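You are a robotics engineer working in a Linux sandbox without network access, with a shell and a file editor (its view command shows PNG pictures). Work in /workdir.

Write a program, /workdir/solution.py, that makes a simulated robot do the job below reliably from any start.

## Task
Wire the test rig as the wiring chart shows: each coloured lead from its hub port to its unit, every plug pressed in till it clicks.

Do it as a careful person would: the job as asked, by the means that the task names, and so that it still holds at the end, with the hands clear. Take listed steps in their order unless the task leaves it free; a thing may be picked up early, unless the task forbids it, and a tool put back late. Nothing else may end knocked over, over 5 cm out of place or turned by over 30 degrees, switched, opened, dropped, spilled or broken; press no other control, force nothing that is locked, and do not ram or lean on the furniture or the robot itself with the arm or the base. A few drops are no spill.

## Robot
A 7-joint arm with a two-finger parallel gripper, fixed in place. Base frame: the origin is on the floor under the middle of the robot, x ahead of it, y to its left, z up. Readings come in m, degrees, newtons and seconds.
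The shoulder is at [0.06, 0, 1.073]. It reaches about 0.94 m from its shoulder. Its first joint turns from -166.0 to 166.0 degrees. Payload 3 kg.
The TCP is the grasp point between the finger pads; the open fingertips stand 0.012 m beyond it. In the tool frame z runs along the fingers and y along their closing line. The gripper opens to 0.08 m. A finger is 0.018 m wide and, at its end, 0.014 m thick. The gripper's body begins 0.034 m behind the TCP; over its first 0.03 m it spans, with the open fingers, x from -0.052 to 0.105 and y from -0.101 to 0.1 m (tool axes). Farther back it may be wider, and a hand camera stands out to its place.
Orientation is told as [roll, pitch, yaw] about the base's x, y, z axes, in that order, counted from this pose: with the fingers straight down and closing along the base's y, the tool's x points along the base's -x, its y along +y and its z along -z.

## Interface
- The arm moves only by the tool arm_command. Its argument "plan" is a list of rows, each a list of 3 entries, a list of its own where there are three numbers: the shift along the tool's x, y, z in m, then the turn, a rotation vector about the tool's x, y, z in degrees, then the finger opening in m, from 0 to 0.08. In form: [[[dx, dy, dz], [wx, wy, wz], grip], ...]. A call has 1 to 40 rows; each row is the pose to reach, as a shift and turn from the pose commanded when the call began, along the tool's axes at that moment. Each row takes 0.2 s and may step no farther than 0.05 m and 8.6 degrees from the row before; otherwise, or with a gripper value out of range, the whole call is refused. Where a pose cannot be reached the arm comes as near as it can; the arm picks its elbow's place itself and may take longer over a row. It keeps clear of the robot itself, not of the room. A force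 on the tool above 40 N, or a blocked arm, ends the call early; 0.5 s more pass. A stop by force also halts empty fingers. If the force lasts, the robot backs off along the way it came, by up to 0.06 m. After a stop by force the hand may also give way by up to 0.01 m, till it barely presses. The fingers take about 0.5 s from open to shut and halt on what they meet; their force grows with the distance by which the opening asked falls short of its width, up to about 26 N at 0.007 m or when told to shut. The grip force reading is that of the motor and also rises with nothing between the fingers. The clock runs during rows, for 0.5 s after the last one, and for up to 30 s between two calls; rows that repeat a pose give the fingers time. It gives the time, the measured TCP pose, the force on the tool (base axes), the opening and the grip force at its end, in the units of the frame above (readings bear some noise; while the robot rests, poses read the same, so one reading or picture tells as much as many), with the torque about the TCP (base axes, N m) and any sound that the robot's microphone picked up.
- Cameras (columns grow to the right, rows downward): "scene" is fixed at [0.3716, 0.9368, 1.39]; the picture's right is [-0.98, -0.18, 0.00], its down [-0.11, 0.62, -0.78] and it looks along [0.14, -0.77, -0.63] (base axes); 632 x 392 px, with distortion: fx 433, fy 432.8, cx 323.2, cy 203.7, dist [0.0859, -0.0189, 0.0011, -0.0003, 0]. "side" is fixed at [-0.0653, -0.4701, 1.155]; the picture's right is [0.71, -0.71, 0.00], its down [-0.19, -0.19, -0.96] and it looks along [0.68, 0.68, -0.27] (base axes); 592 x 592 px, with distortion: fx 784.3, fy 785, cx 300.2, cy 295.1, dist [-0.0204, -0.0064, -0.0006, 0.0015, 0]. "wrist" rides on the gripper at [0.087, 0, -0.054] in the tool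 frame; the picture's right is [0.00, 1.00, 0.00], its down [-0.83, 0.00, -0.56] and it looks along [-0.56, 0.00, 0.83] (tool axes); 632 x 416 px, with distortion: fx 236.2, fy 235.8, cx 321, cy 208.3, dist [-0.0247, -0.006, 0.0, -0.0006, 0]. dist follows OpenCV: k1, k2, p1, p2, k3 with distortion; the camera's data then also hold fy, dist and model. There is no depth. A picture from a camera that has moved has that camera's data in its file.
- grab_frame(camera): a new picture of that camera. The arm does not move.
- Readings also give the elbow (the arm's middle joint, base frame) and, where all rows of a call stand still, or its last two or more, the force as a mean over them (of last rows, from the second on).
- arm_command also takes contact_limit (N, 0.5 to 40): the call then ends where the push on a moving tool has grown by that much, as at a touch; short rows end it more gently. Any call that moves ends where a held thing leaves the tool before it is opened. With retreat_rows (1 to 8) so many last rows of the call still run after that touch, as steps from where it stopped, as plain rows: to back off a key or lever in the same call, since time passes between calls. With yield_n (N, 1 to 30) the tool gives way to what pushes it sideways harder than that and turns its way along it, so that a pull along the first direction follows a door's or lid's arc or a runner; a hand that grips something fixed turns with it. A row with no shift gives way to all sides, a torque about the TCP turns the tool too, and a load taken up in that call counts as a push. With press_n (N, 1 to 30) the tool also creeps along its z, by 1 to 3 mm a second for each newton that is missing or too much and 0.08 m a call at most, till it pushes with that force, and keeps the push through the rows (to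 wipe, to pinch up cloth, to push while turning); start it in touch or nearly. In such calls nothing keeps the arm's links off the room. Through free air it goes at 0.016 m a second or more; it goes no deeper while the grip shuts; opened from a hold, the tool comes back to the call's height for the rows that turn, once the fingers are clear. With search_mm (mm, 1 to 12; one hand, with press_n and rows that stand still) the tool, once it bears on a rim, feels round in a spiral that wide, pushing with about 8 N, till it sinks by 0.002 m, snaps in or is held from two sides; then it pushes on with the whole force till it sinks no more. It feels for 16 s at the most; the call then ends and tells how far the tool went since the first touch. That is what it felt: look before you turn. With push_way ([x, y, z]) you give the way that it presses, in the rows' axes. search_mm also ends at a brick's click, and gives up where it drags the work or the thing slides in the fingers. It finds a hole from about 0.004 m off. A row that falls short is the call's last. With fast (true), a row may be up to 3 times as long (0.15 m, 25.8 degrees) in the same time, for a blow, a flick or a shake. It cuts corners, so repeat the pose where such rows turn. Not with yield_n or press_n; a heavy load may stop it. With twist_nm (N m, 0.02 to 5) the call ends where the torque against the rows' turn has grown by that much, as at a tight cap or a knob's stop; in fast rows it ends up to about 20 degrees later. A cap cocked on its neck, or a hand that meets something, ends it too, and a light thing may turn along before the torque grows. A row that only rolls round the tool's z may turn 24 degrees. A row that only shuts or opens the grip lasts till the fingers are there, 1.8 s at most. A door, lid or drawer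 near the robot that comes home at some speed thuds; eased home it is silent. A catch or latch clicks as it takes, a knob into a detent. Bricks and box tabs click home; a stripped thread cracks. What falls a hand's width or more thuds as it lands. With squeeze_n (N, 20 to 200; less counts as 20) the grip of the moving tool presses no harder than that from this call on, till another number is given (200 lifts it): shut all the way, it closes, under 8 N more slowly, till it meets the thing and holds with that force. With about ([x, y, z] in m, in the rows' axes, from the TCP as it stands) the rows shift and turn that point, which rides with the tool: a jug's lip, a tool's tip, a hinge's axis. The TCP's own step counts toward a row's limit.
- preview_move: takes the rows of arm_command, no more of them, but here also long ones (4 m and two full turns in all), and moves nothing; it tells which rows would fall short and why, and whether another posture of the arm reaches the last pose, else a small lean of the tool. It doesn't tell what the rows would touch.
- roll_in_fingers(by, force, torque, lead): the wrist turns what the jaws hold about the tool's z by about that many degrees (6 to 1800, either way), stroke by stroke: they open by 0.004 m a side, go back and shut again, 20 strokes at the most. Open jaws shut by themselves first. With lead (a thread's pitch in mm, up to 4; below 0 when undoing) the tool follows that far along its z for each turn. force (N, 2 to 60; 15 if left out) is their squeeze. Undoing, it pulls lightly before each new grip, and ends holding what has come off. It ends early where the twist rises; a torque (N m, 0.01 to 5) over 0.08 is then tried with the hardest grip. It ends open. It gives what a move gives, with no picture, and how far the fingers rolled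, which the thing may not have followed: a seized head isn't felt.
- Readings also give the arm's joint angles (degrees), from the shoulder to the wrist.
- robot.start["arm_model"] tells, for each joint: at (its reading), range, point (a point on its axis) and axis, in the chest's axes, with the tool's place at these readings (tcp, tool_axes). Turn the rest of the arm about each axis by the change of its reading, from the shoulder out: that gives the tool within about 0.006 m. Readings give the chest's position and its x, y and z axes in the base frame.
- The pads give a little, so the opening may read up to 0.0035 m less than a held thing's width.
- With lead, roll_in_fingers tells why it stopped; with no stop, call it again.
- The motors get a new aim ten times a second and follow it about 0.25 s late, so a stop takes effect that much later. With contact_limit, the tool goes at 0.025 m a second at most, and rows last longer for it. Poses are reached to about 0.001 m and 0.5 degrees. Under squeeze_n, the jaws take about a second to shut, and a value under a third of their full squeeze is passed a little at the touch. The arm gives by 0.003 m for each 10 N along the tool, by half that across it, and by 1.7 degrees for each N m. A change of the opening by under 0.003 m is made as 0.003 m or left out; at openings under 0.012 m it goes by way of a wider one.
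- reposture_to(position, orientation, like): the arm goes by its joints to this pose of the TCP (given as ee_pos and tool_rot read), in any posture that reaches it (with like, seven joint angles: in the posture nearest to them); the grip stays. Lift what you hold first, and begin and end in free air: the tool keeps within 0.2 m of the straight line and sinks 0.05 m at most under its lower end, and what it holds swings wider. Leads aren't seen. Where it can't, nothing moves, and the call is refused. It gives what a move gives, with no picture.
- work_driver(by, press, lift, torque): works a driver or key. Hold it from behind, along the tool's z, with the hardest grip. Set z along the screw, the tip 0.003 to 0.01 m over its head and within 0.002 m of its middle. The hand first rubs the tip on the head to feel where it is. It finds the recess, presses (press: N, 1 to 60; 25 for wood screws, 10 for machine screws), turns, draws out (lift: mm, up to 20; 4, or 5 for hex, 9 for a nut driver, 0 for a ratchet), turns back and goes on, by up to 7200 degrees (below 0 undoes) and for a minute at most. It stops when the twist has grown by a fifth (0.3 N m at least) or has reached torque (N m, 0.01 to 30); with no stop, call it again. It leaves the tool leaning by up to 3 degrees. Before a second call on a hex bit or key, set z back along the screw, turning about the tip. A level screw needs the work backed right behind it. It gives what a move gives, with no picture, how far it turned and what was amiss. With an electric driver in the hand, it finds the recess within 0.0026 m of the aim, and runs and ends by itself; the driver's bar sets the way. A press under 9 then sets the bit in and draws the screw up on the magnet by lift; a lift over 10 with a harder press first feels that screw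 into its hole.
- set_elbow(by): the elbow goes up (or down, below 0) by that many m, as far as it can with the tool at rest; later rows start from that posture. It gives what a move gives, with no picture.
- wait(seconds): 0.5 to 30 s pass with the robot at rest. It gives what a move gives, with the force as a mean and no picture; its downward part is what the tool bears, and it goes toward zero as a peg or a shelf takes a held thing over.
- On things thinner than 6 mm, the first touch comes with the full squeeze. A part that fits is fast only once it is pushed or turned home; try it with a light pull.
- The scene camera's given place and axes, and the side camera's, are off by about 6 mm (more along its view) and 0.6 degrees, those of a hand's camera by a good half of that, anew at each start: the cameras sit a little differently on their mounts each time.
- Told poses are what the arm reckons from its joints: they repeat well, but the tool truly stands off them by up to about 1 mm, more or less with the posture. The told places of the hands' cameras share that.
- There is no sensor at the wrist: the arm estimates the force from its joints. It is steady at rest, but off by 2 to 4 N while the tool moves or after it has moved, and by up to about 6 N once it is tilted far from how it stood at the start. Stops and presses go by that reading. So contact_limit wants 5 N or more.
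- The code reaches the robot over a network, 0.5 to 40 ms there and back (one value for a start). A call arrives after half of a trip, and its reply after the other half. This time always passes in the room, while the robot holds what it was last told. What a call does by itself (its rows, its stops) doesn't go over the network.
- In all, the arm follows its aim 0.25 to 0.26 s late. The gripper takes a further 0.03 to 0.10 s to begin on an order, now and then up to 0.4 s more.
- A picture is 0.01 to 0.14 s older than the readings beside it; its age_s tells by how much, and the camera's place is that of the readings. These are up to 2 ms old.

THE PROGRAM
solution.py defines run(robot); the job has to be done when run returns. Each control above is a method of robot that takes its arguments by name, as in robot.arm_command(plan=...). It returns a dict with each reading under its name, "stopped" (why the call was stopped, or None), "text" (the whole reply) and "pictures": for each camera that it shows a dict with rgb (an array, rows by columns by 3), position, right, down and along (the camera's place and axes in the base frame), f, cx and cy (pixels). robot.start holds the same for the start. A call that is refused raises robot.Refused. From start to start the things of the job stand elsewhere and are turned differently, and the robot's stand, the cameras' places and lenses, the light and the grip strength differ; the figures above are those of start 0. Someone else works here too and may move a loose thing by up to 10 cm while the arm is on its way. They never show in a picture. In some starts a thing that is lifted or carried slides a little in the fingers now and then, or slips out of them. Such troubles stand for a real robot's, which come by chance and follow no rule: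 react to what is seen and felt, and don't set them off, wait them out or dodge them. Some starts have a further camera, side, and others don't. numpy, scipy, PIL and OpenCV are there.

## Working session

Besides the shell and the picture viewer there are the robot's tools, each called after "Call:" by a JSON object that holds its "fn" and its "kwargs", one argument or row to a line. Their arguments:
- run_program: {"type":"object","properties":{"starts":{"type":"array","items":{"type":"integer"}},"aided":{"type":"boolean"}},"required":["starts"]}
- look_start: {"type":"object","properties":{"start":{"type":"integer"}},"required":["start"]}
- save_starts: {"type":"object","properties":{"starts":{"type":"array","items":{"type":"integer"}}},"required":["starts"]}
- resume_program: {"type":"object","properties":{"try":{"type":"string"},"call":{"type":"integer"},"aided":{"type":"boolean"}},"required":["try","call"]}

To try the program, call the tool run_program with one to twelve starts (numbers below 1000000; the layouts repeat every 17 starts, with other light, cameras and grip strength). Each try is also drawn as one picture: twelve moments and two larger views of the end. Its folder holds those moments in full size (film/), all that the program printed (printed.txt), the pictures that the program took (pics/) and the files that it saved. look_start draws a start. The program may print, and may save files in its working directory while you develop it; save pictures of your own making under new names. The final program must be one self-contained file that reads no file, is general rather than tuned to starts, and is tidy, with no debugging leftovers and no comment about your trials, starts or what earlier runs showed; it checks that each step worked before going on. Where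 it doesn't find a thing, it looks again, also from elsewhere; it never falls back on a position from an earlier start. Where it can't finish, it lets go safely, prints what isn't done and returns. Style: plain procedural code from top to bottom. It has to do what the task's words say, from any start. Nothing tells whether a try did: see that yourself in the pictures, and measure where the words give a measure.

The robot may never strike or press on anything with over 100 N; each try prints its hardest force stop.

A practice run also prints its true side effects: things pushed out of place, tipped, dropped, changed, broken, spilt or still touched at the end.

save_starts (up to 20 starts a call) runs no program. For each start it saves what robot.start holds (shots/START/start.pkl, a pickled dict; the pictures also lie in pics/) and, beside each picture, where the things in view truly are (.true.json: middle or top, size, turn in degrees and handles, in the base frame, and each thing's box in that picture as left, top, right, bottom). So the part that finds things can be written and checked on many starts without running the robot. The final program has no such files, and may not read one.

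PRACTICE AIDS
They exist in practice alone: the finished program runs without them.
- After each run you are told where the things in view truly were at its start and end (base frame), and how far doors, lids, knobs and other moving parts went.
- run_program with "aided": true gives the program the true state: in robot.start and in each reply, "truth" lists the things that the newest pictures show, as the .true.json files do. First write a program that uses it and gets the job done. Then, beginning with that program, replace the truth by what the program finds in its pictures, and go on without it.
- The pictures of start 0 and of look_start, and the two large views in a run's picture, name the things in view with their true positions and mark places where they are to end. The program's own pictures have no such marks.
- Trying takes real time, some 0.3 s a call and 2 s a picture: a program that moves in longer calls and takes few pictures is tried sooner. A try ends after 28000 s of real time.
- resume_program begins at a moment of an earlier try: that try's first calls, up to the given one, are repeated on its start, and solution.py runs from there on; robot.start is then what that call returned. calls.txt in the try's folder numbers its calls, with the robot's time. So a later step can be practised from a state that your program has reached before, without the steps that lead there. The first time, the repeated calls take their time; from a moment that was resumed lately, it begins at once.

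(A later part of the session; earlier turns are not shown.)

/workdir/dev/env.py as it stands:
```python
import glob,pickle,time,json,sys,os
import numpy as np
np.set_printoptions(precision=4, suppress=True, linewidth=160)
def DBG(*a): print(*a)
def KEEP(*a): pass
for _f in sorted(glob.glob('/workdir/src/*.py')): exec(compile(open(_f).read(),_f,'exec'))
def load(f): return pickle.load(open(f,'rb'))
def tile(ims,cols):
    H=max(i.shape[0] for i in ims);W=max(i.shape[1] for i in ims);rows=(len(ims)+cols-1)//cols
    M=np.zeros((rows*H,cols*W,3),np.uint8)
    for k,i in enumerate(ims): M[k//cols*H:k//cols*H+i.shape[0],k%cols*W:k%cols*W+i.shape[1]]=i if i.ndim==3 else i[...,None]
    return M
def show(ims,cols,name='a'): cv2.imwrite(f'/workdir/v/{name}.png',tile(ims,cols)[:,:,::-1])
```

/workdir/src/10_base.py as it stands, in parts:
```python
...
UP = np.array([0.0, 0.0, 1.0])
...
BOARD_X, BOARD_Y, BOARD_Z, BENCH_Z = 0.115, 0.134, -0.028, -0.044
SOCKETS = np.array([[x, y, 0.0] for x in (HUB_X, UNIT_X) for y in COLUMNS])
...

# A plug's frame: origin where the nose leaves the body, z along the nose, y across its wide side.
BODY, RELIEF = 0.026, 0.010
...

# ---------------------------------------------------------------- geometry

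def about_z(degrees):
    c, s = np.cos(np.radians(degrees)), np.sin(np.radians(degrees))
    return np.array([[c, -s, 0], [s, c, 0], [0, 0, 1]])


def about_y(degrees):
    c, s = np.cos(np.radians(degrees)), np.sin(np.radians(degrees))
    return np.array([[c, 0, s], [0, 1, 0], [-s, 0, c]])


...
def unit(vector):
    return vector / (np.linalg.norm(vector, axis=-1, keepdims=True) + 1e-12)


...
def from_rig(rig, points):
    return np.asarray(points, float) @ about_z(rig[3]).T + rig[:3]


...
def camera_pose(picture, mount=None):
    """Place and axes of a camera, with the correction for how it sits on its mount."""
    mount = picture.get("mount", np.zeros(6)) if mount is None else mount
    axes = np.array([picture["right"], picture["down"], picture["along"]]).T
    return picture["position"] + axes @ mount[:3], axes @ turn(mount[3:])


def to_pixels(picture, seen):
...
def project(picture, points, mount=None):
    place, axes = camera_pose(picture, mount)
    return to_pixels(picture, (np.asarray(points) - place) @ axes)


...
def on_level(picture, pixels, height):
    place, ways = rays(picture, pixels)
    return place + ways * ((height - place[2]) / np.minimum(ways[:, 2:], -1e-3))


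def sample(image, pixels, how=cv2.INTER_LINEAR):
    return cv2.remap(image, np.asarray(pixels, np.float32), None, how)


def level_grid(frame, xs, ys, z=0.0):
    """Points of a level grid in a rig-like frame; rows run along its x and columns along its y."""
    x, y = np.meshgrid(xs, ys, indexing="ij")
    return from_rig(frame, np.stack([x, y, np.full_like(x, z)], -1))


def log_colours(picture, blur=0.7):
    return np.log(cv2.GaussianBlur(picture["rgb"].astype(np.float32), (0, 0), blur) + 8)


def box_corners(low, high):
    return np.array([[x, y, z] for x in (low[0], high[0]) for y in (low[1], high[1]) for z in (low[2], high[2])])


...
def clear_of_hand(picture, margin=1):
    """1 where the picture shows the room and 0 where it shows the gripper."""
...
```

```bash
cd /workdir; for s in 18 24 30 32 10; do echo == $s; grep -E "RESULT|wiped|FREE|track f" runs/009_start$s/log.txt | cut -c1-130; done | head -64; grep -E "PUSH|=====" runs/009_start30/log.txt | head -50
```

```text
== 18
   true wiped blue [([0.511, 0.262, 0.766], 125.0, 59), ([0.608, 0.319, 0.809], -85.0, 1), ([0.664, 0.323, 0.785], -85.0, 0)]
RESULT blue [-0.  -2.5] False 0.0001
RESULT blue [-0. -0.] False 0.0047
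FREE blue [-0.1585 -0.0477 -0.0278] 96.3807 58
   true wiped green [([0.498, 0.365, 0.767], 127.0, 61), ([0.6, 0.422, 0.812], -85.0, 0), ([0.663, 0.323, 0.785], -85.0, 0)]
RESULT green [1.5 0. ] False 0.0022
FREE green [-0.1448  0.067  -0.0258] -82.0049 52
   true wiped red [([0.51, 0.433, 0.766], -123.0, 49), ([0.603, 0.37, 0.81], -85.0, 0), ([0.663, 0.323, 0.785], -85.0, 0)]
RESULT red [-0.  -2.5] False 0.0061
FREE red [-0.142   0.1087 -0.0268] -101.9587 48
   true wiped yellow [([0.492, 0.358, 0.767], -136.0, 63), ([0.618, 0.267, 0.809], -85.0, 14), ([0.663, 0.323, 0.785], -85.0, 0)]
RESULT yellow [-0.  -1.5] False -0.0001
RESULT yellow [-0. -0.] False 0.0001
FREE yellow [-0.1518 -0.0682 -0.0278] 158.0605 59
   true wiped white [([0.507, 0.326, 0.762], 96.0, 62), ([0.612, 0.214, 0.813], -87.0, 54), ([0.663, 0.323, 0.785], -85.0, 0)]
RESULT white [-2.5  0. ] False 0.0186
FREE white [-0.1311 -0.0104 -0.0258] -138.0026 48
== 24
   true wiped blue [([0.683, -0.004, 0.762], 40.0, 61), ([0.76, -0.085, 0.809], -108.0, 1), ([0.814, -0.102, 0.785], -108.0, 0)]
RESULT blue [-2.5  0. ] False 0.0044
FREE blue [-0.1569  0.0532 -0.0306] 55.7687 61
   true wiped green [([0.678, -0.027, 0.768], -177.0, 56), ([0.792, 0.014, 0.812], -108.0, 2), ([0.813, -0.101, 0.785], -107.0, 0)
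RESULT green [1.5 0. ] False 0.0011
RESULT green [0. 0.] False 0.0027
FREE green [-0.1442  0.0211 -0.0286] -25.8143 70
   true wiped red [([0.71, 0.063, 0.766], -148.0, 49), ([0.774, -0.035, 0.809], -108.0, 2), ([0.813, -0.101, 0.785], -107.0, 0)]
RESULT red [-0.  -2.5] False 0.0005
RESULT red [-0. -0.] False 0.0019
FREE red [-0.1162 -0.035   0.1394] -74.7697 22
   true wiped yellow [([0.665, 0.0, 0.765], -119.0, 60), ([0.749, -0.136, 0.809], -107.0, 11), ([0.813, -0.101, 0.785], -107.0, 0)
RESULT yellow [0.  2.5] False -0.0017
RESULT yellow [0. 0.] False 0.0004
FREE yellow [-0.1706  0.0464 -0.0276] -92.799 60
   true wiped white [([0.665, -0.079, 0.766], -156.0, 53), ([0.727, -0.183, 0.812], -107.0, 0), ([0.813, -0.101, 0.785], -107.0, 0
RESULT white [0.  2.5] False 0.0001
RESULT white [0. 0.] False 0.0074
FREE white [-0.1484 -0.0229 -0.0276] 151.2097 55
== 30
   true wiped blue [([0.418, 0.374, 0.765], 139.0, 59), ([0.487, 0.462, 0.809], -61.0, 0), ([0.537, 0.49, 0.785], -61.0, 0)]
RESULT blue [0.  1.5] True 0.0091
FREE blue [-0.1596 -0.0437 -0.0296] 91.3481 58
   true wiped green [([0.366, 0.454, 0.766], 144.0, 64), ([0.439, 0.554, 0.811], -61.0, 1), ([0.537, 0.49, 0.785], -61.0, 0)]
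RESULT green [0.  1.5] False 0.0079
FREE green [-0.1673  0.0554 -0.0286] 92.2191 63
   true wiped red [([0.346, 0.524, 0.765], -105.0, 51), ([0.462, 0.508, 0.81], -61.0, 0), ([0.537, 0.49, 0.785], -61.0, 0)]
RESULT red [2.5 0. ] False 0.0003
RESULT red [0. 0.] False 0.0052
FREE red [-0.1507  0.1211 -0.0276] -168.7651 53
   true wiped yellow [([0.404, 0.466, 0.77], -139.0, 50), ([0.516, 0.419, 0.812], -61.0, 7), ([0.537, 0.49, 0.785], -61.0, 0)]
RESULT yellow [-0.  -2.5] False 0.0005
RESULT yellow [-0. -0.] False 0.0027
FREE yellow [-0.1334  0.0241 -0.0246] -58.743 56
   true wiped white [([0.417, 0.392, 0.766], -86.0, 53), ([0.538, 0.372, 0.811], -61.0, 2), ([0.537, 0.49, 0.785], -61.0, 0)]
RESULT white [0.  1.5] False 0.0067
FREE white [-0.1536 -0.0289 -0.0266] -123.7156 53
== 32
   true wiped blue [([0.489, 0.445, 0.765], 82.0, 58), ([0.595, 0.436, 0.809], -115.0, 1), ([0.647, 0.413, 0.785], -114.0, 0)]
RESULT blue [0.  2.5] False 0.0003
RESULT blue [0. 0.] False 0.005
FREE blue [-0.1561 -0.0358 -0.0286] 89.4437 57
   true wiped green [([0.522, 0.5, 0.768], 156.0, 57), ([0.64, 0.531, 0.811], -115.0, 1), ([0.647, 0.413, 0.785], -114.0, 0)]
RESULT green [-1.5  0. ] False 0.0077
FREE green [-0.1484  0.0317 -0.0256] 109.4708 56
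===== blue
PUSH 6 [-0.1107  0.5637 -0.5127] [-1.4194  0.4483  1.62  ] [0.1, -27.9, 28.7] 
PUSH 12 [-0.1022  0.7872 -1.8127] [-3.6367  0.9808  3.52  ] [0.1, -27.9, 28.7] 
PUSH 12 [-0.1022  0.7872 -2.3127] [-3.9959  0.9498  5.12  ] [0.1, -27.9, 28.7] 
PUSH 18 [-0.2282  0.6599 -2.5954] [-5.5462  0.2037  8.62  ] [0.1, -28.0, 28.7] 
PUSH 22 [ 0.131   0.6909 -3.9954] [-5.4895  0.5148  9.02  ] [0.1, -28.0, 28.7] 
PUSH 26 [ 0.7222  0.8776 -4.7954] [-7.8887 -1.3624 12.32  ] [0.0, -28.0, 28.7] 
PUSH 28 [ 0.7319  0.849  -4.878 ] [-6.9521 -0.2794 12.82  ] [0.1, -28.1, 28.7] 
PUSH 30 [ 0.6356  0.7921 -9.0776] [-4.4718 -0.9563  8.82  ] [0.3, -28.1, 28.7] snap
===== green
PUSH 6 [-0.2431  0.9255 -1.234 ] [ 0.1314  0.156  -0.95  ] [-0.2, -27.8, 29.0] 
PUSH 12 [ 0.2594  0.6848 -3.0185] [-1.1041  0.6071  2.15  ] [-0.2, -27.9, 29.0] 
PUSH 12 [ 0.347   0.6366 -3.7185] [-2.6287  0.5324  3.35  ] [-0.2, -27.9, 29.0] 
PUSH 18 [-0.0284  0.6933 -6.734 ] [-2.252  1.01   2.35 ] [-0.2, -27.8, 29.0] 
PUSH 22 [ 0.2361  0.7332 -7.5029] [-4.219  -0.0767  8.25  ] [-0.2, -28.0, 29.0] 
PUSH 26 [ 0.3954  0.7398 -7.7185] [-7.5178 -0.8876 11.15  ] [-0.2, -27.9, 29.1] 
PUSH 28 [ 0.3952  0.7242 -7.7185] [-7.4696 -0.8    11.25  ] [-0.2, -27.9, 29.0] 
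PUSH 30 [ 0.6829  0.7157 -7.8029] [-8.2451 -1.1725 12.55  ] [-0.2, -28.0, 29.0] 
PUSH 30 [ 0.6829  0.7157 -7.8029] [-7.9734 -1.0936 12.85  ] [-0.2, -28.0, 29.0] 
PUSH 30 [ 0.7311  0.8033 -7.9029] [-8.0611 -1.0454 12.75  ] [-0.2, -28.0, 29.0] 
===== red
PUSH 6 [ 2.8336 -0.7664  0.0128] [-0.4611 -0.2375  3.52  ] [0.2, -28.1, 28.7] 
PUSH 12 [ 2.998  -0.7749 -0.0029] [-3.4225 -0.4377  7.32  ] [0.2, -28.0, 28.7] 
PUSH 12 [ 2.998  -0.7749 -0.0029] [-3.1595 -0.582   7.02  ] [0.2, -28.0, 28.7] 
PUSH 18 [ 3.9221 -0.761  -0.2713] [-3.7111 -0.9637 10.02  ] [0.2, -28.2, 28.7] 
PUSH 6 [ 0.6953 -0.5058 -0.9872] [1.5188 2.2692 2.21  ] [0.2, -28.1, 28.7] 
PUSH 12 [ 0.783  -0.5539 -2.2872] [0.4155 1.5058 4.21  ] [0.2, -28.1, 28.7] 
PUSH 12 [ 0.842  -0.5539 -2.7713] [-0.1276  1.3475  5.51  ] [0.2, -28.2, 28.7] 
PUSH 18 [ 1.1027 -0.3871 -4.4872] [-2.8485  1.5856  8.11  ] [0.2, -28.1, 28.7] 
PUSH 22 [ 1.473  -0.4001 -4.8711] [-4.1666  1.0542 11.41  ] [0.3, -28.2, 28.6] 
PUSH 26 [ 2.027  -0.3297 -5.2552] [-4.2233  0.743  13.01  ] [0.3, -28.3, 28.6] 
PUSH 28 [ 2.0859 -0.3298 -5.2391] [-2.9392  0.3807 13.31  ] [0.3, -28.4, 28.6] 
PUSH 30 [ 2.0859 -0.3298 -5.2391] [-3.7453  0.3668 15.11  ] [0.3, -28.4, 28.6] 
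PUSH 30 [ 2.0859 -0.3298 -5.2391] [-3.4823  0.2225 15.01  ] [0.3, -28.4, 28.6] 
PUSH 30 [ 2.0859 -0.3298 -5.2391] [-3.5219  0.3582 15.11  ] [0.3, -28.4, 28.6] 
===== yellow
PUSH 6 [ 0.0924 -2.4074 -0.4873] [-1.1581  1.423   3.42  ] [0.1, -28.1, 28.8] 
PUSH 12 [ 0.3639 -2.3283 -0.4873] [-3.3221  1.0138  6.92  ] [0.1, -28.1, 28.8] 
PUSH 12 [ 0.4516 -2.3764 -0.4873] [-3.4097  1.062   6.82  ] [0.1, -28.1, 28.8] 
PUSH 18 [ 0.5158 -2.3764 -0.4714] [-4.8862  1.074  10.92  ] [0.1, -28.2, 28.8] 
PUSH 6 [ 0.2893 -0.2692 -1.603 ] [-0.7207 -0.0036  0.08  ] [0.1, -28.0, 28.8] 
PUSH 12 [ 0.2102  0.0023 -3.203 ] [-3.1218  0.402   4.68  ] [0.1, -28.0, 28.8] 
PUSH 12 [ 0.2102  0.0023 -3.203 ] [-4.6859  0.4621  6.88  ] [0.1, -28.0, 28.8] 
PUSH 18 [ 0.2512  0.0347 -3.1714] [-5.5883  0.273  10.78  ] [0.1, -28.2, 28.7] 
PUSH 22 [ 0.2031  0.0111 -3.2713] [-6.1624  0.4741 12.58  ] [0.2, -28.2, 28.7] 
PUSH 26 [ 0.929  -0.2382 -2.7554] [-6.7846  0.5875 14.48  ] [0.2, -28.3, 28.7] 
PUSH 28 [ 0.929  -0.2382 -2.7554] [-7.0957  0.6442 14.28  ] [0.2, -28.3, 28.7] 
PUSH 30 [ 1.0414 -0.1506 -2.7393] [-7.0561  0.5085 15.98  ] [0.2, -28.4, 28.7] 
PUSH 30 [ 1.0414 -0.1506 -2.7393] [-7.1128  0.1974 15.98  ] [0.2, -28.4, 28.7] 
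PUSH 30 [ 1.129  -0.1346 -2.739 ] [-7.0733  0.0616 15.88  ] [0.3, -28.4, 28.7] 
```

```bash
cd /workdir && grep -E "pic|=====" runs/009_start24/log.txt | awk '{printf "%s ", $2}'; echo; for s in 32 10; do echo == $s; grep -E "RESULT|FREE|track f" runs/009_start$s/log.txt | cut -c1-130; done; grep -h "^track" runs/009_start30/log.txt | head -12
```

```text
k001_view k002_view k003_view k004_view k005_view blue k006_view k007_view k008_view k009_run k010_run k011_run k012_run k013_run k014_run k015_push k016_run k017_view k018_view k019_view k020_view green k021_view k022_view k023_view k024_run k025_run k026_run k027_run k028_run k029_run k030_push k031_push k032_run k033_view k034_view k035_view k036_view red k037_view k038_view k039_view k040_run k041_run k042_run k043_run k044_run k045_run k046_push k047_push k048_run k049_view k050_view k051_view k052_view yellow k053_view k054_view k055_view k056_run k057_run k058_run k059_run k060_run k061_run k062_push k063_push k064_run k065_view k066_view k067_view k068_view white k069_view k070_view k071_view k072_run k073_run k074_run k075_run k076_run k077_run k078_push k079_push k080_run k081_view k082_view k083_view k084_view 
== 32
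RESULT blue [0.  2.5] False 0.0003
RESULT blue [0. 0.] False 0.005
FREE blue [-0.1561 -0.0358 -0.0286] 89.4437 57
RESULT green [-1.5  0. ] False 0.0077
FREE green [-0.1484  0.0317 -0.0256] 109.4708 56
RESULT red [-0.  -2.5] False 0.001
RESULT red [-0. -0.] False 0.0044
FREE red [-0.1476  0.1391 -0.0286] 113.4515 54
RESULT yellow [1.5 0. ] False 0.0004
RESULT yellow [0. 0.] False 0.0015
FREE yellow [-0.1672  0.0498 -0.0256] 107.4586 63
RESULT white [0.  1.5] False 0.0006
RESULT white [0. 0.] False 0.0014
FREE white [-0.1167 -0.1136  0.1134] -109.5165 25
== 10
RESULT blue [0.  2.5] False -0.0004
RESULT blue [0. 0.] False 0.002
FREE blue [-0.1425 -0.0473 -0.0278] 70.5777 51
RESULT green [1.5 0. ] False 0.0008
RESULT green [0. 0.] False 0.0082
FREE green [-0.1926  0.0829 -0.0318] 90.6059 72
RESULT red [2.5 0. ] False 0.0008
RESULT red [0. 0.] False 0.0011
FREE red [-0.1358  0.1839 -0.0328] 55.5854 71
RESULT yellow [-1.5  0. ] False 0.0066
FREE yellow [-0.1569  0.0384 -0.0268] -101.431 56
RESULT white [-1.5  0. ] False 0.0079
FREE white [-0.1536 -0.0249 -0.0268] 147.598 53
track 28 [-0.066   0.0365 -0.0034]
track 22 [-0.1049  0.4401  0.0494]
track 21 [ 0.2935 -0.0869 -0.0808]
track 23 [-0.2302 -0.509  -0.109 ]
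track 23 [0.4065 0.5891 0.1521]
track 12 [-0.5258  0.4858  0.0021]
track 18 [-0.0308 -0.0885  0.067 ]
track 23 [-0.1833 -0.4812 -0.0231]
track 26 [-0.1689  0.8151 -0.0294]
track 15 [ 0.2826 -0.1157  0.0617]
track 18 [ 0.1063  0.0758 -0.0544]
track 21 [ 0.1844 -0.4165  0.0136]
```

View /workdir/runs/009_start24/film.png

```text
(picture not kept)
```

```bash
cd /workdir && cat >> dev/env.py <<'E'
def sections(run):
    out={}; cur=None
    for l in open(run+'/log.txt'):
        w=l.split()
        if w and w[0]=='=====': cur=w[1]; out.setdefault(cur,[])
        elif w and w[0]=='pic' and cur: out[cur].append(f'{run}/{w[1]}.pkl')
    return out
def crop(pic,point,half=40,scale=3,im=None):
    u,v=project(pic,point); im=pic['rgb'] if im is None else im
    M=np.array([[scale,0,(half-u)*scale],[0,scale,(half-v)*scale]],float)
    return cv2.warpAffine(im,M,(int(2*half*scale),)*2,flags=cv2.INTER_CUBIC),M
E
cat > /tmp/a.py <<'E'
exec(open('dev/env.py').read())
ims=[]
for run in sorted(glob.glob('runs/009*')):
    for col,fs in sections(run).items():
        for f in fs[-2:]:
            d=load(f); rig=d['job']['rig']; un=5+dict(red=1,yellow=3,green=0,white=4,blue=2)[col]
            t=max([t for t in d['truth'] if t['name']==col+' plug'],key=lambda t:np.linalg.norm(t['centre']-from_rig(rig,SOCKETS[un])))
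            ims.append(crop(d['pic'],np.array(t['centre']),48,2)[0])
show(ims,10)
E
python3 /tmp/a.py
```

```text
(no output)
```

View /workdir/v/a.png

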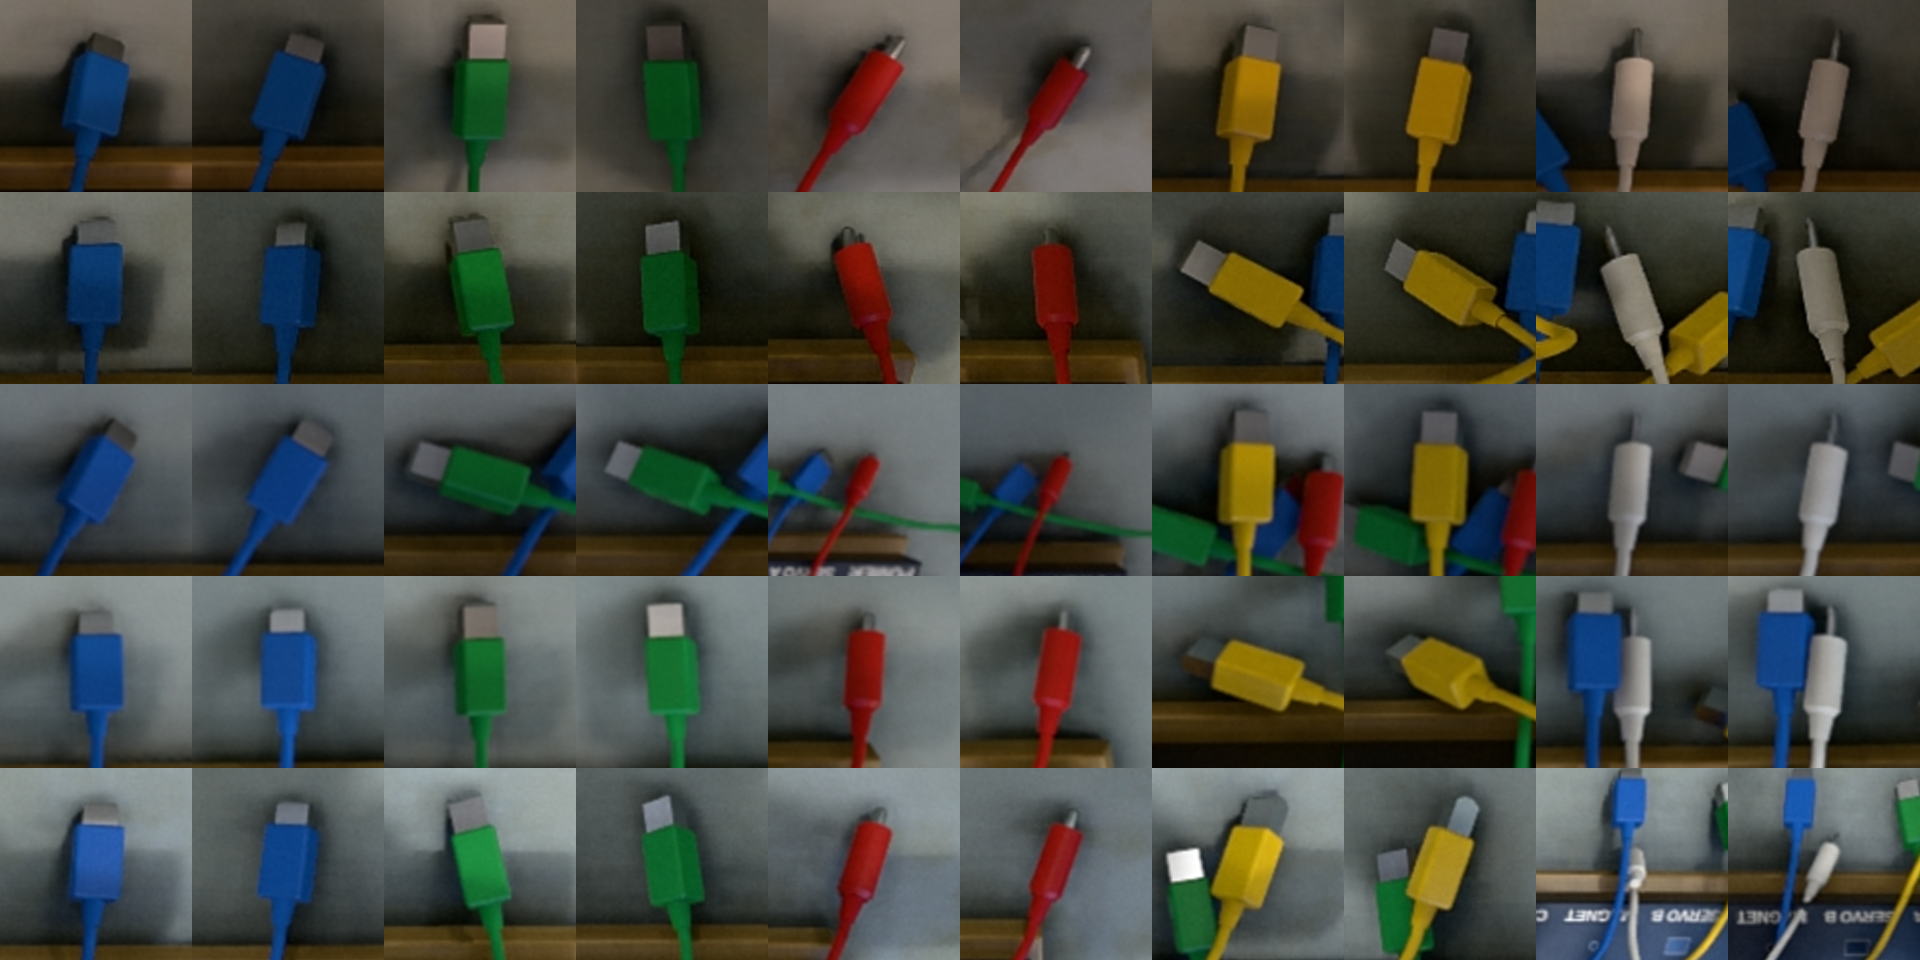

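```bash
cd /workdir && cat > /tmp/a.py <<'E'
exec(open('dev/env.py').read())
S={}
for run in sorted(glob.glob('runs/009*')):
    for col,fs in sections(run).items():
        for tag,f in (('far',fs[0]),('tray',fs[2]),('pre',fs[3]),('B',fs[-1]),('B',fs[-2])):
            d=load(f); rig=d['job']['rig']; L=log_colours(d['pic'])
            T=[t for t in d['truth'] if t['name']==col+' plug']
            un=5+dict(red=1,yellow=3,green=0,white=4,blue=2)[col]
            t=max(T,key=lambda t:np.linalg.norm(t['centre']-from_rig(rig,SOCKETS[un]))) if tag=='B' else min(T,key=lambda t:np.hypot(*t['centre'][:2]))
            v=sample(L,project(d['pic'],np.array([[t['centre']]])))[0,0]; S.setdefault((col,tag),[]).append([v[0]-v[1],v[1]-v[2],v.max()])
            if tag=='far':
                for n,p in dict(wood=[-.03,-.12,BOARD_Z],hub=[-.07,-.08,0],unit=[.035,-.09,0],bench=[-.15,-.05,BENCH_Z]).items():
                    v=sample(L,project(d['pic'],from_rig(rig,[[p]])))[0,0]; S.setdefault((n,tag),[]).append([v[0]-v[1],v[1]-v[2],v.max()])
        for f in fs[5:9]:
            v=log_colours(load(f)['pic'])[275:290,314:326].mean((0,1)); S.setdefault((col,'hand'),[]).append([v[0]-v[1],v[1]-v[2],v.max()])
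for k in sorted(S): print(k,*[np.percentile(np.array(S[k])[:,i],[5,50,95]).round(2) for i in range(3)])
ims=[]
for run in sorted(glob.glob('runs/009*'))[:3]:
    fs=sections(run)['blue']; ims+=[load(run+'/k005_view.pkl')['pic']['rgb'],load(fs[0])['pic']['rgb'],load(sections(run)['white'][-3])['pic']['rgb']]
show(ims,3)
E
python3 /tmp/a.py
```

```text
('bench', 'far') [-1.12 -0.07  0.07] [-0.55 -0.01  0.11] [4.29 4.68 4.99]
('blue', 'B') [-1.42 -1.18 -0.82] [-0.69 -0.64 -0.58] [4.59 4.9  5.08]
('blue', 'far') [-1.36 -1.31 -1.29] [-0.69 -0.67 -0.59] [4.59 4.9  4.99]
('blue', 'hand') [-1.44 -1.23 -0.63] [-0.74 -0.66 -0.54] [4.1  4.43 5.21]
('blue', 'pre') [-1.19 -0.95 -0.71] [-0.68 -0.63 -0.55] [4.56 4.97 5.13]
('blue', 'tray') [-1.11 -0.97 -0.9 ] [-0.66 -0.6  -0.54] [4.84 4.97 5.28]
('green', 'B') [-1.76 -1.62 -1.36] [0.74 0.81 1.  ] [4.34 4.56 4.9 ]
('green', 'far') [-1.68 -1.42 -1.38] [0.6  0.67 0.77] [4.54 4.79 4.92]
('green', 'hand') [-1.86 -1.69 -0.92] [0.63 0.96 1.19] [3.8  4.27 4.9 ]
('green', 'pre') [-1.22 -1.02 -0.88] [0.51 0.64 0.71] [4.55 4.74 4.93]
('green', 'tray') [-1.46 -1.36 -1.26] [0.44 0.52 0.59] [4.58 4.71 4.95]
('hub', 'far') [-0.16 -0.07  0.05] [-0.35 -0.14 -0.03] [3.43 4.18 4.75]
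('red', 'B') [1.35 1.63 1.77] [0.13 0.35 0.71] [4.75 4.86 5.  ]
('red', 'far') [1.47 1.56 1.79] [0.01 0.12 0.33] [4.79 4.82 5.12]
('red', 'hand') [1.36 1.67 1.82] [-0.23  0.27  0.41] [4.07 4.49 5.13]
('red', 'pre') [1.31 1.43 1.8 ] [-0.11  0.01  0.27] [4.7  4.94 5.1 ]
('red', 'tray') [1.3  1.41 1.67] [0.03 0.19 0.38] [4.93 5.07 5.2 ]
('unit', 'far') [-0.05 -0.03  0.08] [-0.12 -0.08 -0.02] [4.72 4.96 5.19]
('white', 'B') [-0.02  0.02  0.14] [-0.04  0.03  0.13] [4.82 5.01 5.22]
('white', 'far') [-0.01  0.02  0.11] [-0.    0.04  0.11] [4.82 5.09 5.35]
('white', 'hand') [0.01 0.05 0.16] [0.02 0.11 0.5 ] [3.8  4.29 5.14]
('white', 'pre') [-0.    0.02  0.12] [-0.    0.03  0.12] [5.06 5.19 5.33]
('white', 'tray') [0.01 0.02 0.13] [0.01 0.03 0.12] [5.15 5.23 5.36]
('wood', 'far') [0.17 0.19 0.36] [0.27 0.35 0.64] [4.46 4.64 4.84]
('yellow', 'B') [0.18 0.2  0.31] [1.62 2.36 2.63] [4.91 5.06 5.2 ]
('yellow', 'far') [0.   0.18 0.3 ] [0.   1.77 2.24] [0.   5.02 5.27]
('yellow', 'hand') [0.18 0.2  0.31] [1.38 2.   2.28] [4.3  4.68 5.4 ]
('yellow', 'pre') [0.18 0.19 0.31] [1.5 1.8 1.9] [5.03 5.29 5.31]
('yellow', 'tray') [0.18 0.19 0.3 ] [1.13 1.28 1.48] [5.14 5.21 5.45]
```

View /workdir/v/a.png

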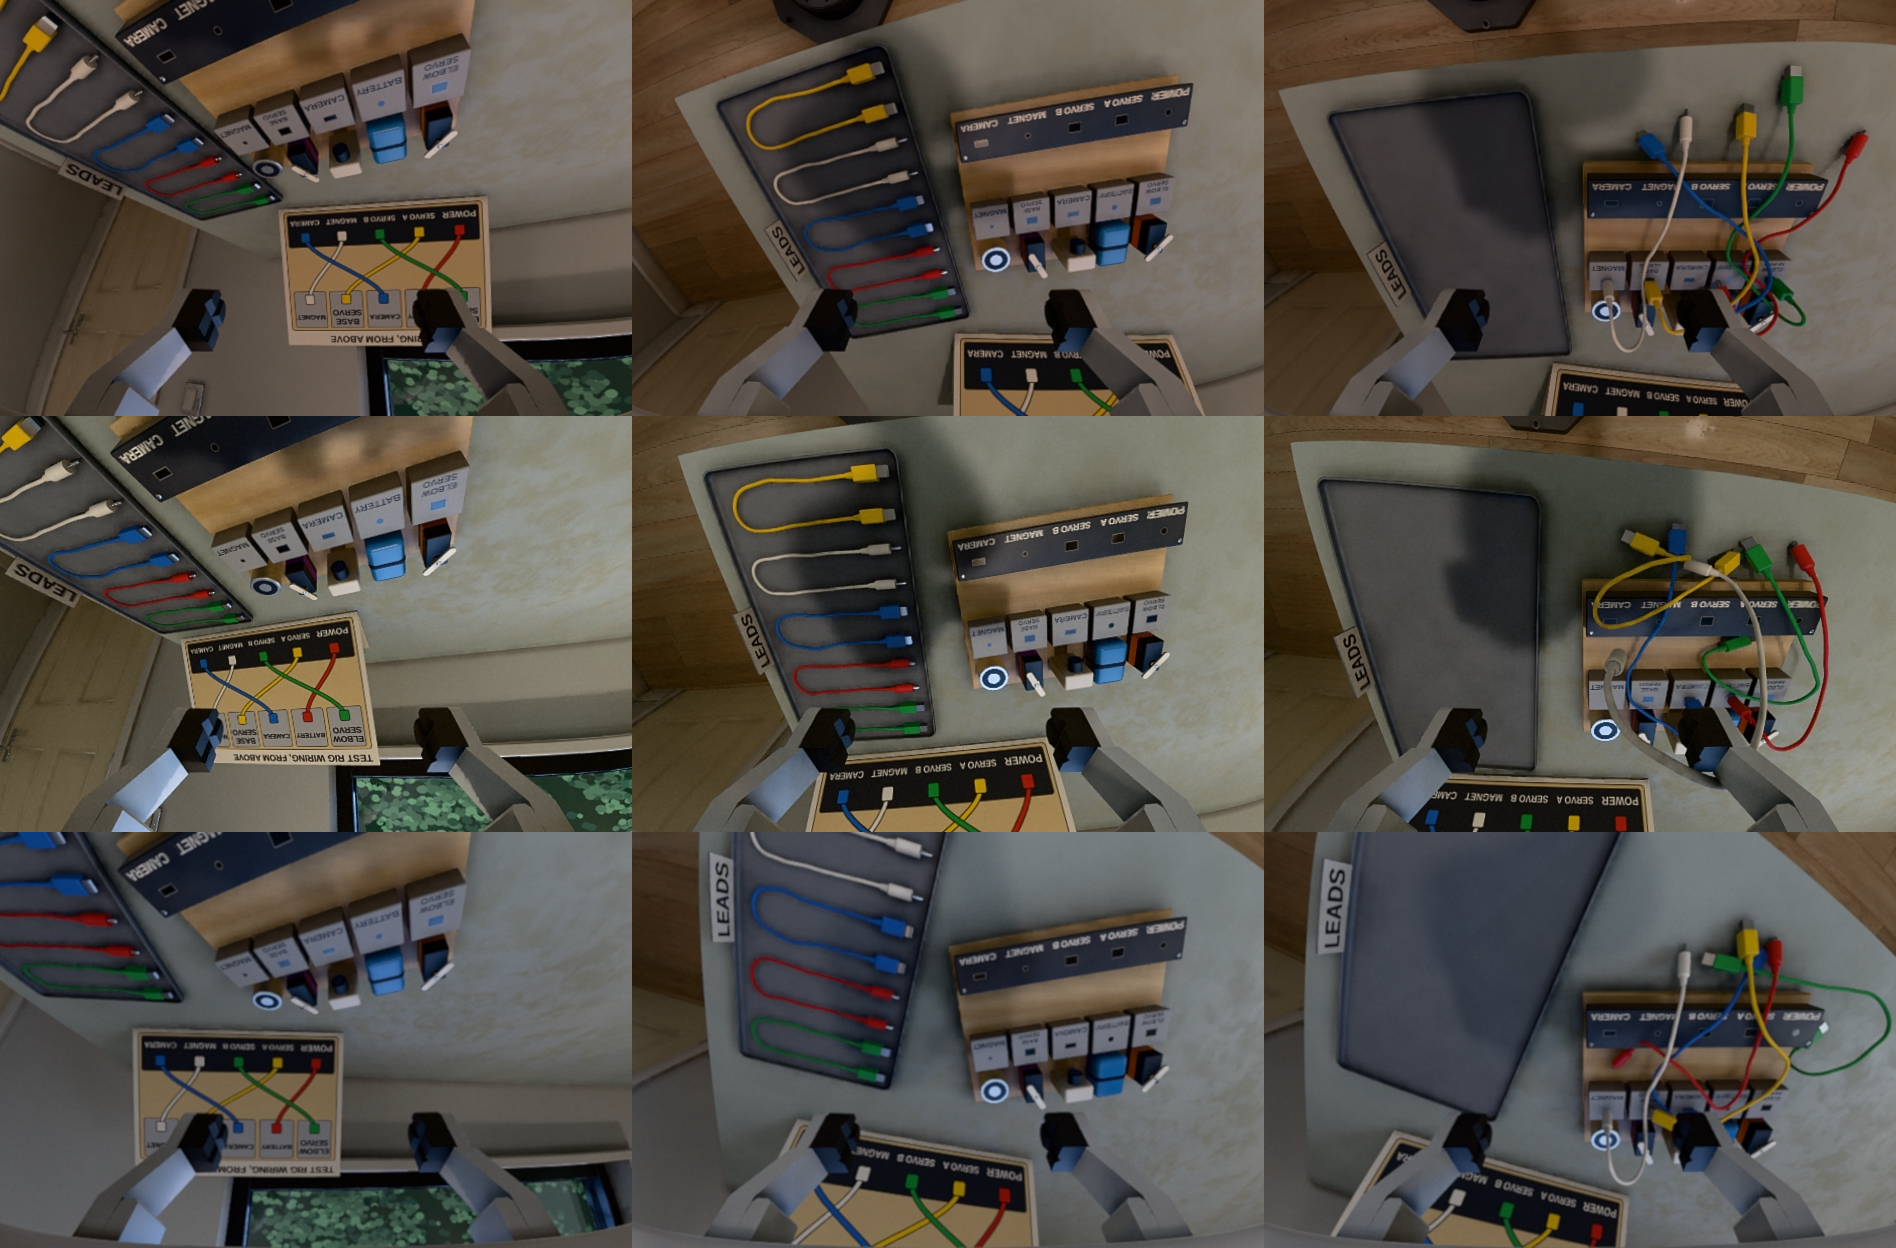

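```bash
cd /workdir && python3 - <<'E'
s=open('src/10_base.py').read()
i=s.index("# A plug's frame"); j=s.index("# -------------------------------")
s=s[:i]+'''# A plug's frame: origin in the middle of its body, z along the nose, y across its wide side.
# hue is (log red/green, log green/blue); size and nose are extents along the plug's axes.
HALF_BODY, RELIEF = 0.013, 0.010
PLUGS = {"blue": dict(hue=(-0.85, -0.5), size=(0.010, 0.017), nose=(0.0045, 0.012, 0.009), round=False),
         "green": dict(hue=(-1.05, 0.6), size=(0.013, 0.015), nose=(0.008, 0.0115, 0.013), round=False),
         "red": dict(hue=(1.15, 0.1), size=(0.012, 0.012), nose=(0.0055, 0.0055, 0.010), round=True),
         "yellow": dict(hue=(0.18, 1.35), size=(0.013, 0.015), nose=(0.008, 0.0115, 0.013), round=False),
         "white": dict(hue=(0.04, 0.06), size=(0.011, 0.011), nose=(0.0035, 0.0035, 0.014), round=True)}


'''+s[j:]
s=s.replace('''def log_colours(picture, blur=0.7):
    return np.log(cv2.GaussianBlur(picture["rgb"].astype(np.float32), (0, 0), blur) + 8)''','''def log_colours(picture, dark=8):
    return np.log(cv2.GaussianBlur(picture["rgb"].astype(np.float32), (0, 0), 0.7) + dark)''')
open('src/10_base.py','w').write(s)
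E
cat > src/40_plugs.py <<'E'


# ---------------------------------------------------------------- finding plugs

def likeness(picture, colour):
    """An image in which a lead of that colour stands about 1 above what is around it."""
    colours = log_colours(picture, 22)
    hue = np.float32(PLUGS[colour]["hue"])
    seen = colours[..., :2] - colours[..., 1:]
    if colour == "white":
        return 1.3 * colours.mean(2) - np.minimum(2.5 * np.linalg.norm(seen - hue, axis=2), 1.2)
    return np.clip((seen @ hue - np.abs(seen @ (hue[::-1] * np.float32([1, -1])))) / (hue @ hue), 0, 1.2)


def plug_guesses(picture, colour, height, step=0.0015):
    """Rough poses of plugs that lie near that height, best first: a short bar with a cable at one end only."""
    eye = camera_pose(picture)[0]
    middle = on_level(picture, [[picture["cx"], picture["cy"] - 40]], height)[0]
    ticks = np.arange(-1.15, 1.15, step / (eye[2] - height)) * (eye[2] - height)
    points = level_grid(np.r_[middle, 0], ticks, ticks)
    pixels = project(picture, points)
    flat = sample(likeness(picture, colour), pixels)
    seen = cv2.erode(sample(clear_of_hand(picture, 3), pixels), np.ones((15, 15))) > 0.99
    around = level_grid(np.zeros(4), *[np.arange(-22, 23) * step] * 2)
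    side = PLUGS[colour]["size"][1] / 2
    headings = np.arange(0, 360, 12)
    scores = []
    for heading in headings:
        u, v, _ = np.moveaxis(around @ about_z(heading), -1, 0)

        def mean_over(along, across, length, width):
            region = np.clip((length - np.abs(u - along)) / step + 0.5, 0, 1) * np.clip((width - np.abs(v - across)) / step + 0.5, 0, 1)
            return cv2.filter2D(flat, -1, (region / region.sum()).astype(np.float32))

        cable, front = mean_over(-0.023, 0, 0.007, 0.0015), mean_over(0.02, 0, 0.003, 0.007)
        cues = []
        for sign in (1, -1):
            body = mean_over(0, sign * side * 0.5, 0.009, 0.0018)
            cues += [body - mean_over(0, sign * (side + 0.0055), 0.011, 0.002), body - front,
                     1.3 * (cable - mean_over(-0.023, sign * 0.007, 0.007, 0.002))]
        scores.append(0.6 * np.min(cues, 0) + 0.4 * np.mean(cues, 0))
    best = np.max(scores, 0) * seen
    peaks = np.argwhere((best == cv2.dilate(best, np.ones((15, 15)))) & (best > 0.25))
    peaks = sorted(map(tuple, peaks), key=lambda peak: -best[peak])[:8]
    return [(points[peak], headings[np.argmax([score[peak] for score in scores])], best[peak]) for peak in peaks]


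def outline(colour, eyes):
    """Points on a plug's outline, their outward ways and their weights, as seen from eyes given in the plug's frame."""
    half = np.array(PLUGS[colour]["size"]) / 2
    bend = half[0] if PLUGS[colour]["round"] else 0.0012

    def rim(ways):
        return np.sign(ways) * np.r_[half - bend, 0] + bend * ways

    facing = unit(eyes * [1, 1, 0])[:, None]
    sideways = np.cross(UP, facing) * np.array([1, -1])[:, None]
    points = [rim(sideways) + UP * z for z in np.linspace(-0.0105, 0.0105, 6)]
    points += [sideways * radius + UP * z for z, radius in ((-0.0165, 0.0033), (-0.019, 0.003), (-0.022, 0.0026), (-0.026, 0.002))]
    ways = [sideways] * len(points)
    weights = [1.0] * 2 * len(points)
    for end, shares in ((1, (-0.7, -0.45, -0.15, 0.15, 0.45, 0.7)), (-1, (-0.8, -0.7, 0.7, 0.8))):
        depth = facing * np.where(eyes[:, 2] * end > HALF_BODY, -1, 1)[:, None, None]
        start = rim(sideways[:, :1]) * np.array(shares)[:, None]
        if PLUGS[colour]["round"]:
            reach = bend * np.sqrt(1 - np.array(shares)[:, None] ** 2)
        else:
            reach = ((half - start[..., :2] * np.sign(depth[..., :2])) / (np.abs(depth[..., :2]) + 1e-6)).min(-1, keepdims=True)
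        points.append(start + depth * reach + UP * end * HALF_BODY)
        ways.append(np.broadcast_to(UP * end, start.shape))
        weights += [1.0 if end > 0 else 0.5] * len(shares)
    return np.concatenate(points, 1), np.concatenate(ways, 1), np.array(weights) / np.sum(weights)


def outline_contrast(layer, colour, places, axes, margin):
    """For many poses at once: how well a picture shows the plug's colour just inside the outline and not just outside."""
    picture, image, clear = layer
    eye, lens = camera_pose(picture)
    points, ways, weights = outline(colour, np.einsum("ni,nij->nj", eye - places, axes))
    to_camera = np.swapaxes(axes, 1, 2) @ lens
    inner, outer = (to_pixels(picture, ((points + sign * margin * ways) @ to_camera + ((places - eye) @ lens)[:, None]).astype(np.float32))
                    for sign in (-1, 1))
    return (np.tanh(1.5 * (sample(image, inner) - sample(image, outer))) * sample(clear, inner) * sample(clear, outer)) @ weights


def fit_plug(pictures, colour, place, axes, spread, held=False):
    """Fits a plug's outline to pictures by a narrowing random search. Gives its place, its axes and each picture's score.

    The rows of spread are the ways in which the pose is uncertain: a shift, then turns about the plug's own axes.
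    """
    layers = [(picture, likeness(picture, colour), np.maximum(clear_of_hand(picture, 2), held)) for picture in pictures]
    chance = np.random.default_rng(0)

    def poses(changes):
        tips, rolls = (Rotation.from_rotvec(changes[:, 3:] * part).as_matrix() for part in ([1, 1, 0], UP))
        return place + changes[:, :3], axes @ tips @ rolls

    def narrow(changes, margins):
        for margin in margins:
            scores = sum(outline_contrast(layer, colour, *poses(changes), margin) for layer in layers)
            best = changes[np.argsort(-scores)[:30]]
            changes = np.r_[best[:10], best[chance.integers(15, size=300)]
                            + 0.16 * chance.normal(size=(300, 30)) @ (best - best.mean(0))]
        return scores.max(), changes

    coarse = max(np.linalg.norm(camera_pose(picture)[0] - place) / picture["f"] for picture in pictures[-1:])
    changes = narrow(chance.normal(size=(2000, len(spread))) @ spread, np.linspace(0.003, 0.0018, 6))[1]
    rolls = np.radians([0] if held or PLUGS[colour]["round"] else [0, 45, 90, 135])
    wobble = chance.normal(size=changes.shape) * [0.0004, 0.0004, 0.0004, 0.03, 0.03, 0.25] * (not held)
    fits = [narrow(changes + wobble + np.eye(6)[5] * roll, np.linspace(0.0015, max(1.3 * coarse, 0.0007), 7)) for roll in rolls]
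    places, turned = poses(max(fits, key=lambda fit: fit[0])[1][:10].mean(0, keepdims=True))
    return places[0], turned[0], np.array([outline_contrast(layer, colour, places, turned, 0.0016)[0] for layer in layers])


def lying_plug(pictures, colour, guess):
    """Fits a plug to pictures, from a guess made in the first of them."""
    place, heading = guess[:2]
    sight = unit(place - camera_pose(pictures[0])[0])
    spread = np.r_[np.diag([0.002, 0.002, 0.002, 0.2, 0.4, 0]), [np.r_[sight * 0.014 / abs(sight[2]), 0, 0, 0]]]
    return fit_plug(pictures, colour, place, about_z(heading) @ about_y(110), spread)
E
cat >> dev/env.py <<'E'
UNITS=dict(red=6,yellow=8,green=5,white=9,blue=7); HUBS=dict(red=0,yellow=1,green=2,white=3,blue=4)
def draw_plug(pic,col,p,A,half=40,scale=3):
    im,M=crop(pic,p,half,scale)
    pts=outline(col,((camera_pose(pic)[0]-p)@A)[None])[0][0]
    n=np.array(PLUGS[col]['nose']); nz=box_corners((-n[0]/2,-n[1]/2,HALF_BODY+n[2]),(n[0]/2,n[1]/2,HALF_BODY+n[2]))
    for P,c in ((pts,(255,0,255)),(nz,(0,255,255))):
        for q in project(pic,P@A.T+p): cv2.circle(im,tuple(np.round((M@np.r_[q,1])*4).astype(int)),4,c,-1,cv2.LINE_AA,2)
    return im
def versus(col,p,A,truth):
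    c=p+A[:,2]*(PLUGS[col]['nose'][2]-RELIEF)/2
    t=min([t for t in truth if t['name']==col+' plug'],key=lambda t:np.linalg.norm(t['centre']-c))
    return (c-t['centre'])*1000, np.degrees(np.arccos(abs(A[2,2])))-t['tilt'], (np.degrees(np.arctan2(A[1,1],A[0,1]))-t['yaw']+90)%180-90
E
cat > /tmp/a.py <<'E'
exec(open('dev/env.py').read())
np.set_printoptions(precision=2)
ims=[]
for run in sorted(glob.glob('runs/009*')):
    for col,fs in sections(run).items():
        D=[load(f) for f in fs[-4:]]; rig=D[-1]['job']['rig']; P=[d['pic'] for d in D]
        t0=time.time(); G=plug_guesses(P[0],col,rig[2]-.025); t1=time.time()
        F=[lying_plug(P[:2],col,g) for g in G[:3]]; t2=time.time()
        if not F: print(run,col,'none'); continue
        p,A,s=max(F,key=lambda f:f[2].min())
        e0=versus(col,p,A,D[-1]['truth'])
        p,A,s=fit_plug(P[2:],col,p,A,np.diag([.002,.002,.003,.15,.15,0]))
        e=versus(col,p,A,D[-1]['truth'])
        print(run[-2:],col,np.array([g[2] for g in G[:4]]),np.array([f[2].min() for f in F]),'|',e0[0].round(1),int(e0[1]),int(e0[2]),'|',s,e[0].round(1),int(e[1]),int(e[2]))
        ims+=[draw_plug(q,col,p,A,38,2.5) for q in P[2:]]
print(t1-t0,t2-t1)
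show(ims,10)
E
python3 /tmp/a.py
```

```text
10 blue [1.   0.36 0.35 0.32] [0.76 0.09 0.  ] | [ 1.6 -0.5 -1.4] 1 6 | [0.85 0.86] [ 0.9 -0.3 -0.6] 0 -5
10 green [1.03 0.79 0.59 0.31] [0.79 0.22 0.  ] | [ 0.3 -0.7 -0.2] 2 -74 | [0.86 0.89] [-0.2 -0.1 -1.1] 0 0
10 red [1.   0.76 0.61 0.56] [0.76 0.76 0.39] | [-0.3 -0.8 -1.6] -1 -12 | [0.31 0.  ] [-11.2   3.5   5.5] -6 3
10 yellow [0.88 0.56 0.35 0.33] [0.62 0.51 0.28] | [ 0.5  0.  -2.1] -1 1 | [0.79 0.82] [ 0.5 -0.3  0.5] 1 89
10 white [1.61 1.6  1.51 1.43] [0.79 0.8  0.82] | [ 50.6 -73.8  27.9] 33 32 | [0.64 0.68] [ 48.2 -72.9  27.2] 35 37
18 blue [1.   0.76 0.46 0.42] [0.79 0.67 0.11] | [ 1.4 -0.9 -3.6] -3 0 | [0.87 0.89] [ 0.7  0.  -1.7] 0 2
18 green [1.14 0.61 0.58 0.43] [0.81 0.57 0.33] | [ 0.8 -0.6  1. ] 0 -83 | [0.88 0.87] [ 0.7 -0.4  0.6] 0 1
18 red [0.82 0.72 0.55 0.5 ] [0.77 0.41 0.  ] | [-0.7 -0.1 -1.4] 2 21 | [0.86 0.84] [-0.6 -0.5 -0. ] 0 25
18 yellow [0.89 0.58 0.51 0.43] [0.24 0.01 0.  ] | [ -3.9   9.5 -21.4] 1 57 | [0.21 0.25] [ 0.1 10.7 -9.6] -36 13
18 white [1.97 1.64 1.42 1.41] [0.89 0.59 0.76] | [19.6 -3.9  3. ] 1 -50 | [0.67 0.71] [8.1 1.2 3.4] -7 -1
24 blue [0.89 0.77 0.44 0.43] [0.63 0.36 0.06] | [ 1.1 -1.6 -1.4] -2 -1 | [0.75 0.81] [ 0.6 -1.1 -0.3] 0 -2
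24 green [0.9  0.71 0.29] [0.7  0.52 0.35] | [ 0.1  0.1 -1. ] 1 -3 | [0.86 0.84] [ 0.3  0.  -1.2] 4 0
24 red [0.94 0.84 0.41 0.31] [0.22 0.   0.  ] | [ 17.3  40.8 -20.7] 18 88 | [0.06 0.03] [3.2 0.4 3.2] 20 82
24 yellow [1.1  0.69 0.51 0.49] [0.74 0.63 0.29] | [ 0.7 -1.5 -0.5] 0 3 | [0.87 0.88] [ 0.7 -0.9 -1.3] 0 1
24 white [1.65 1.63 1.34 1.32] [0.85 0.68 0.69] | [ 25.7 -83.8  29.2] 31 31 | [0.7  0.73] [ 24.3 -82.7  28.6] 32 32
30 blue [0.97 0.95 0.41 0.4 ] [0.68 0.57 0.08] | [ 1.   0.6 -1.7] -5 4 | [0.84 0.82] [0.8 0.7 0.2] 2 8
30 green [1.01 0.88 0.44 0.36] [0.74 0.   0.06] | [ 1.4  0.3 -0.6] 3 -76 | [0.88 0.87] [ 0.8  0.4 -0.4] 1 -83
30 red [1.   0.89 0.83 0.39] [0.77 0.19 0.14] | [ 0.1  0.2 -2.2] 0 81 | [0.88 0.88] [-0.4 -0.1 -0.9] 0 6
30 yellow [0.89 0.89 0.4  0.39] [0.65 0.68 0.37] | [-1.3 -0.6 -0.5] 0 -5 | [0.5  0.64] [-1.5 -0.5 -0.1] -2 9
30 white [1.76 1.67 1.49 1.45] [0.81 0.82 0.75] | [ 80.5 -32.   27.9] 32 -55 | [0.76 0.75] [ 77.7 -32.1  28. ] 35 -53
32 blue [1.05 0.86 0.44 0.41] [0.7  0.66 0.08] | [ 0.4 -0.9 -2.1] 0 0 | [0.72 0.87] [ 0.5 -0.2  0.3] 3 6
32 green [1.03 0.86 0.33 0.32] [0.74 0.   0.25] | [ 0.2 -0.8 -0.6] 3 0 | [0.87 0.88] [ 0.7 -0.5 -1.1] 0 -1
32 red [0.97 0.92 0.37 0.3 ] [0.21 0.78 0.4 ] | [-0.5  0.3 -1.6] 0 -44 | [0.87 0.84] [-1.1  0.1  0.9] 1 60
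32 yellow [1.11 0.41 0.37 0.33] [0.75 0.37 0.18] | [-0.  -0.9 -1.5] 0 2 | [0.88 0.81] [ 0.3 -0.2 -0.9] 0 -5
32 white [1.65 1.44 1.38 1.37] [0.4  0.67 0.73] | [  6.7 -48.2  22.8] 4 -67 | [0.67 0.79] [  7.1 -49.   20.2] -5 -59
1.555295467376709 0.3574976921081543
```

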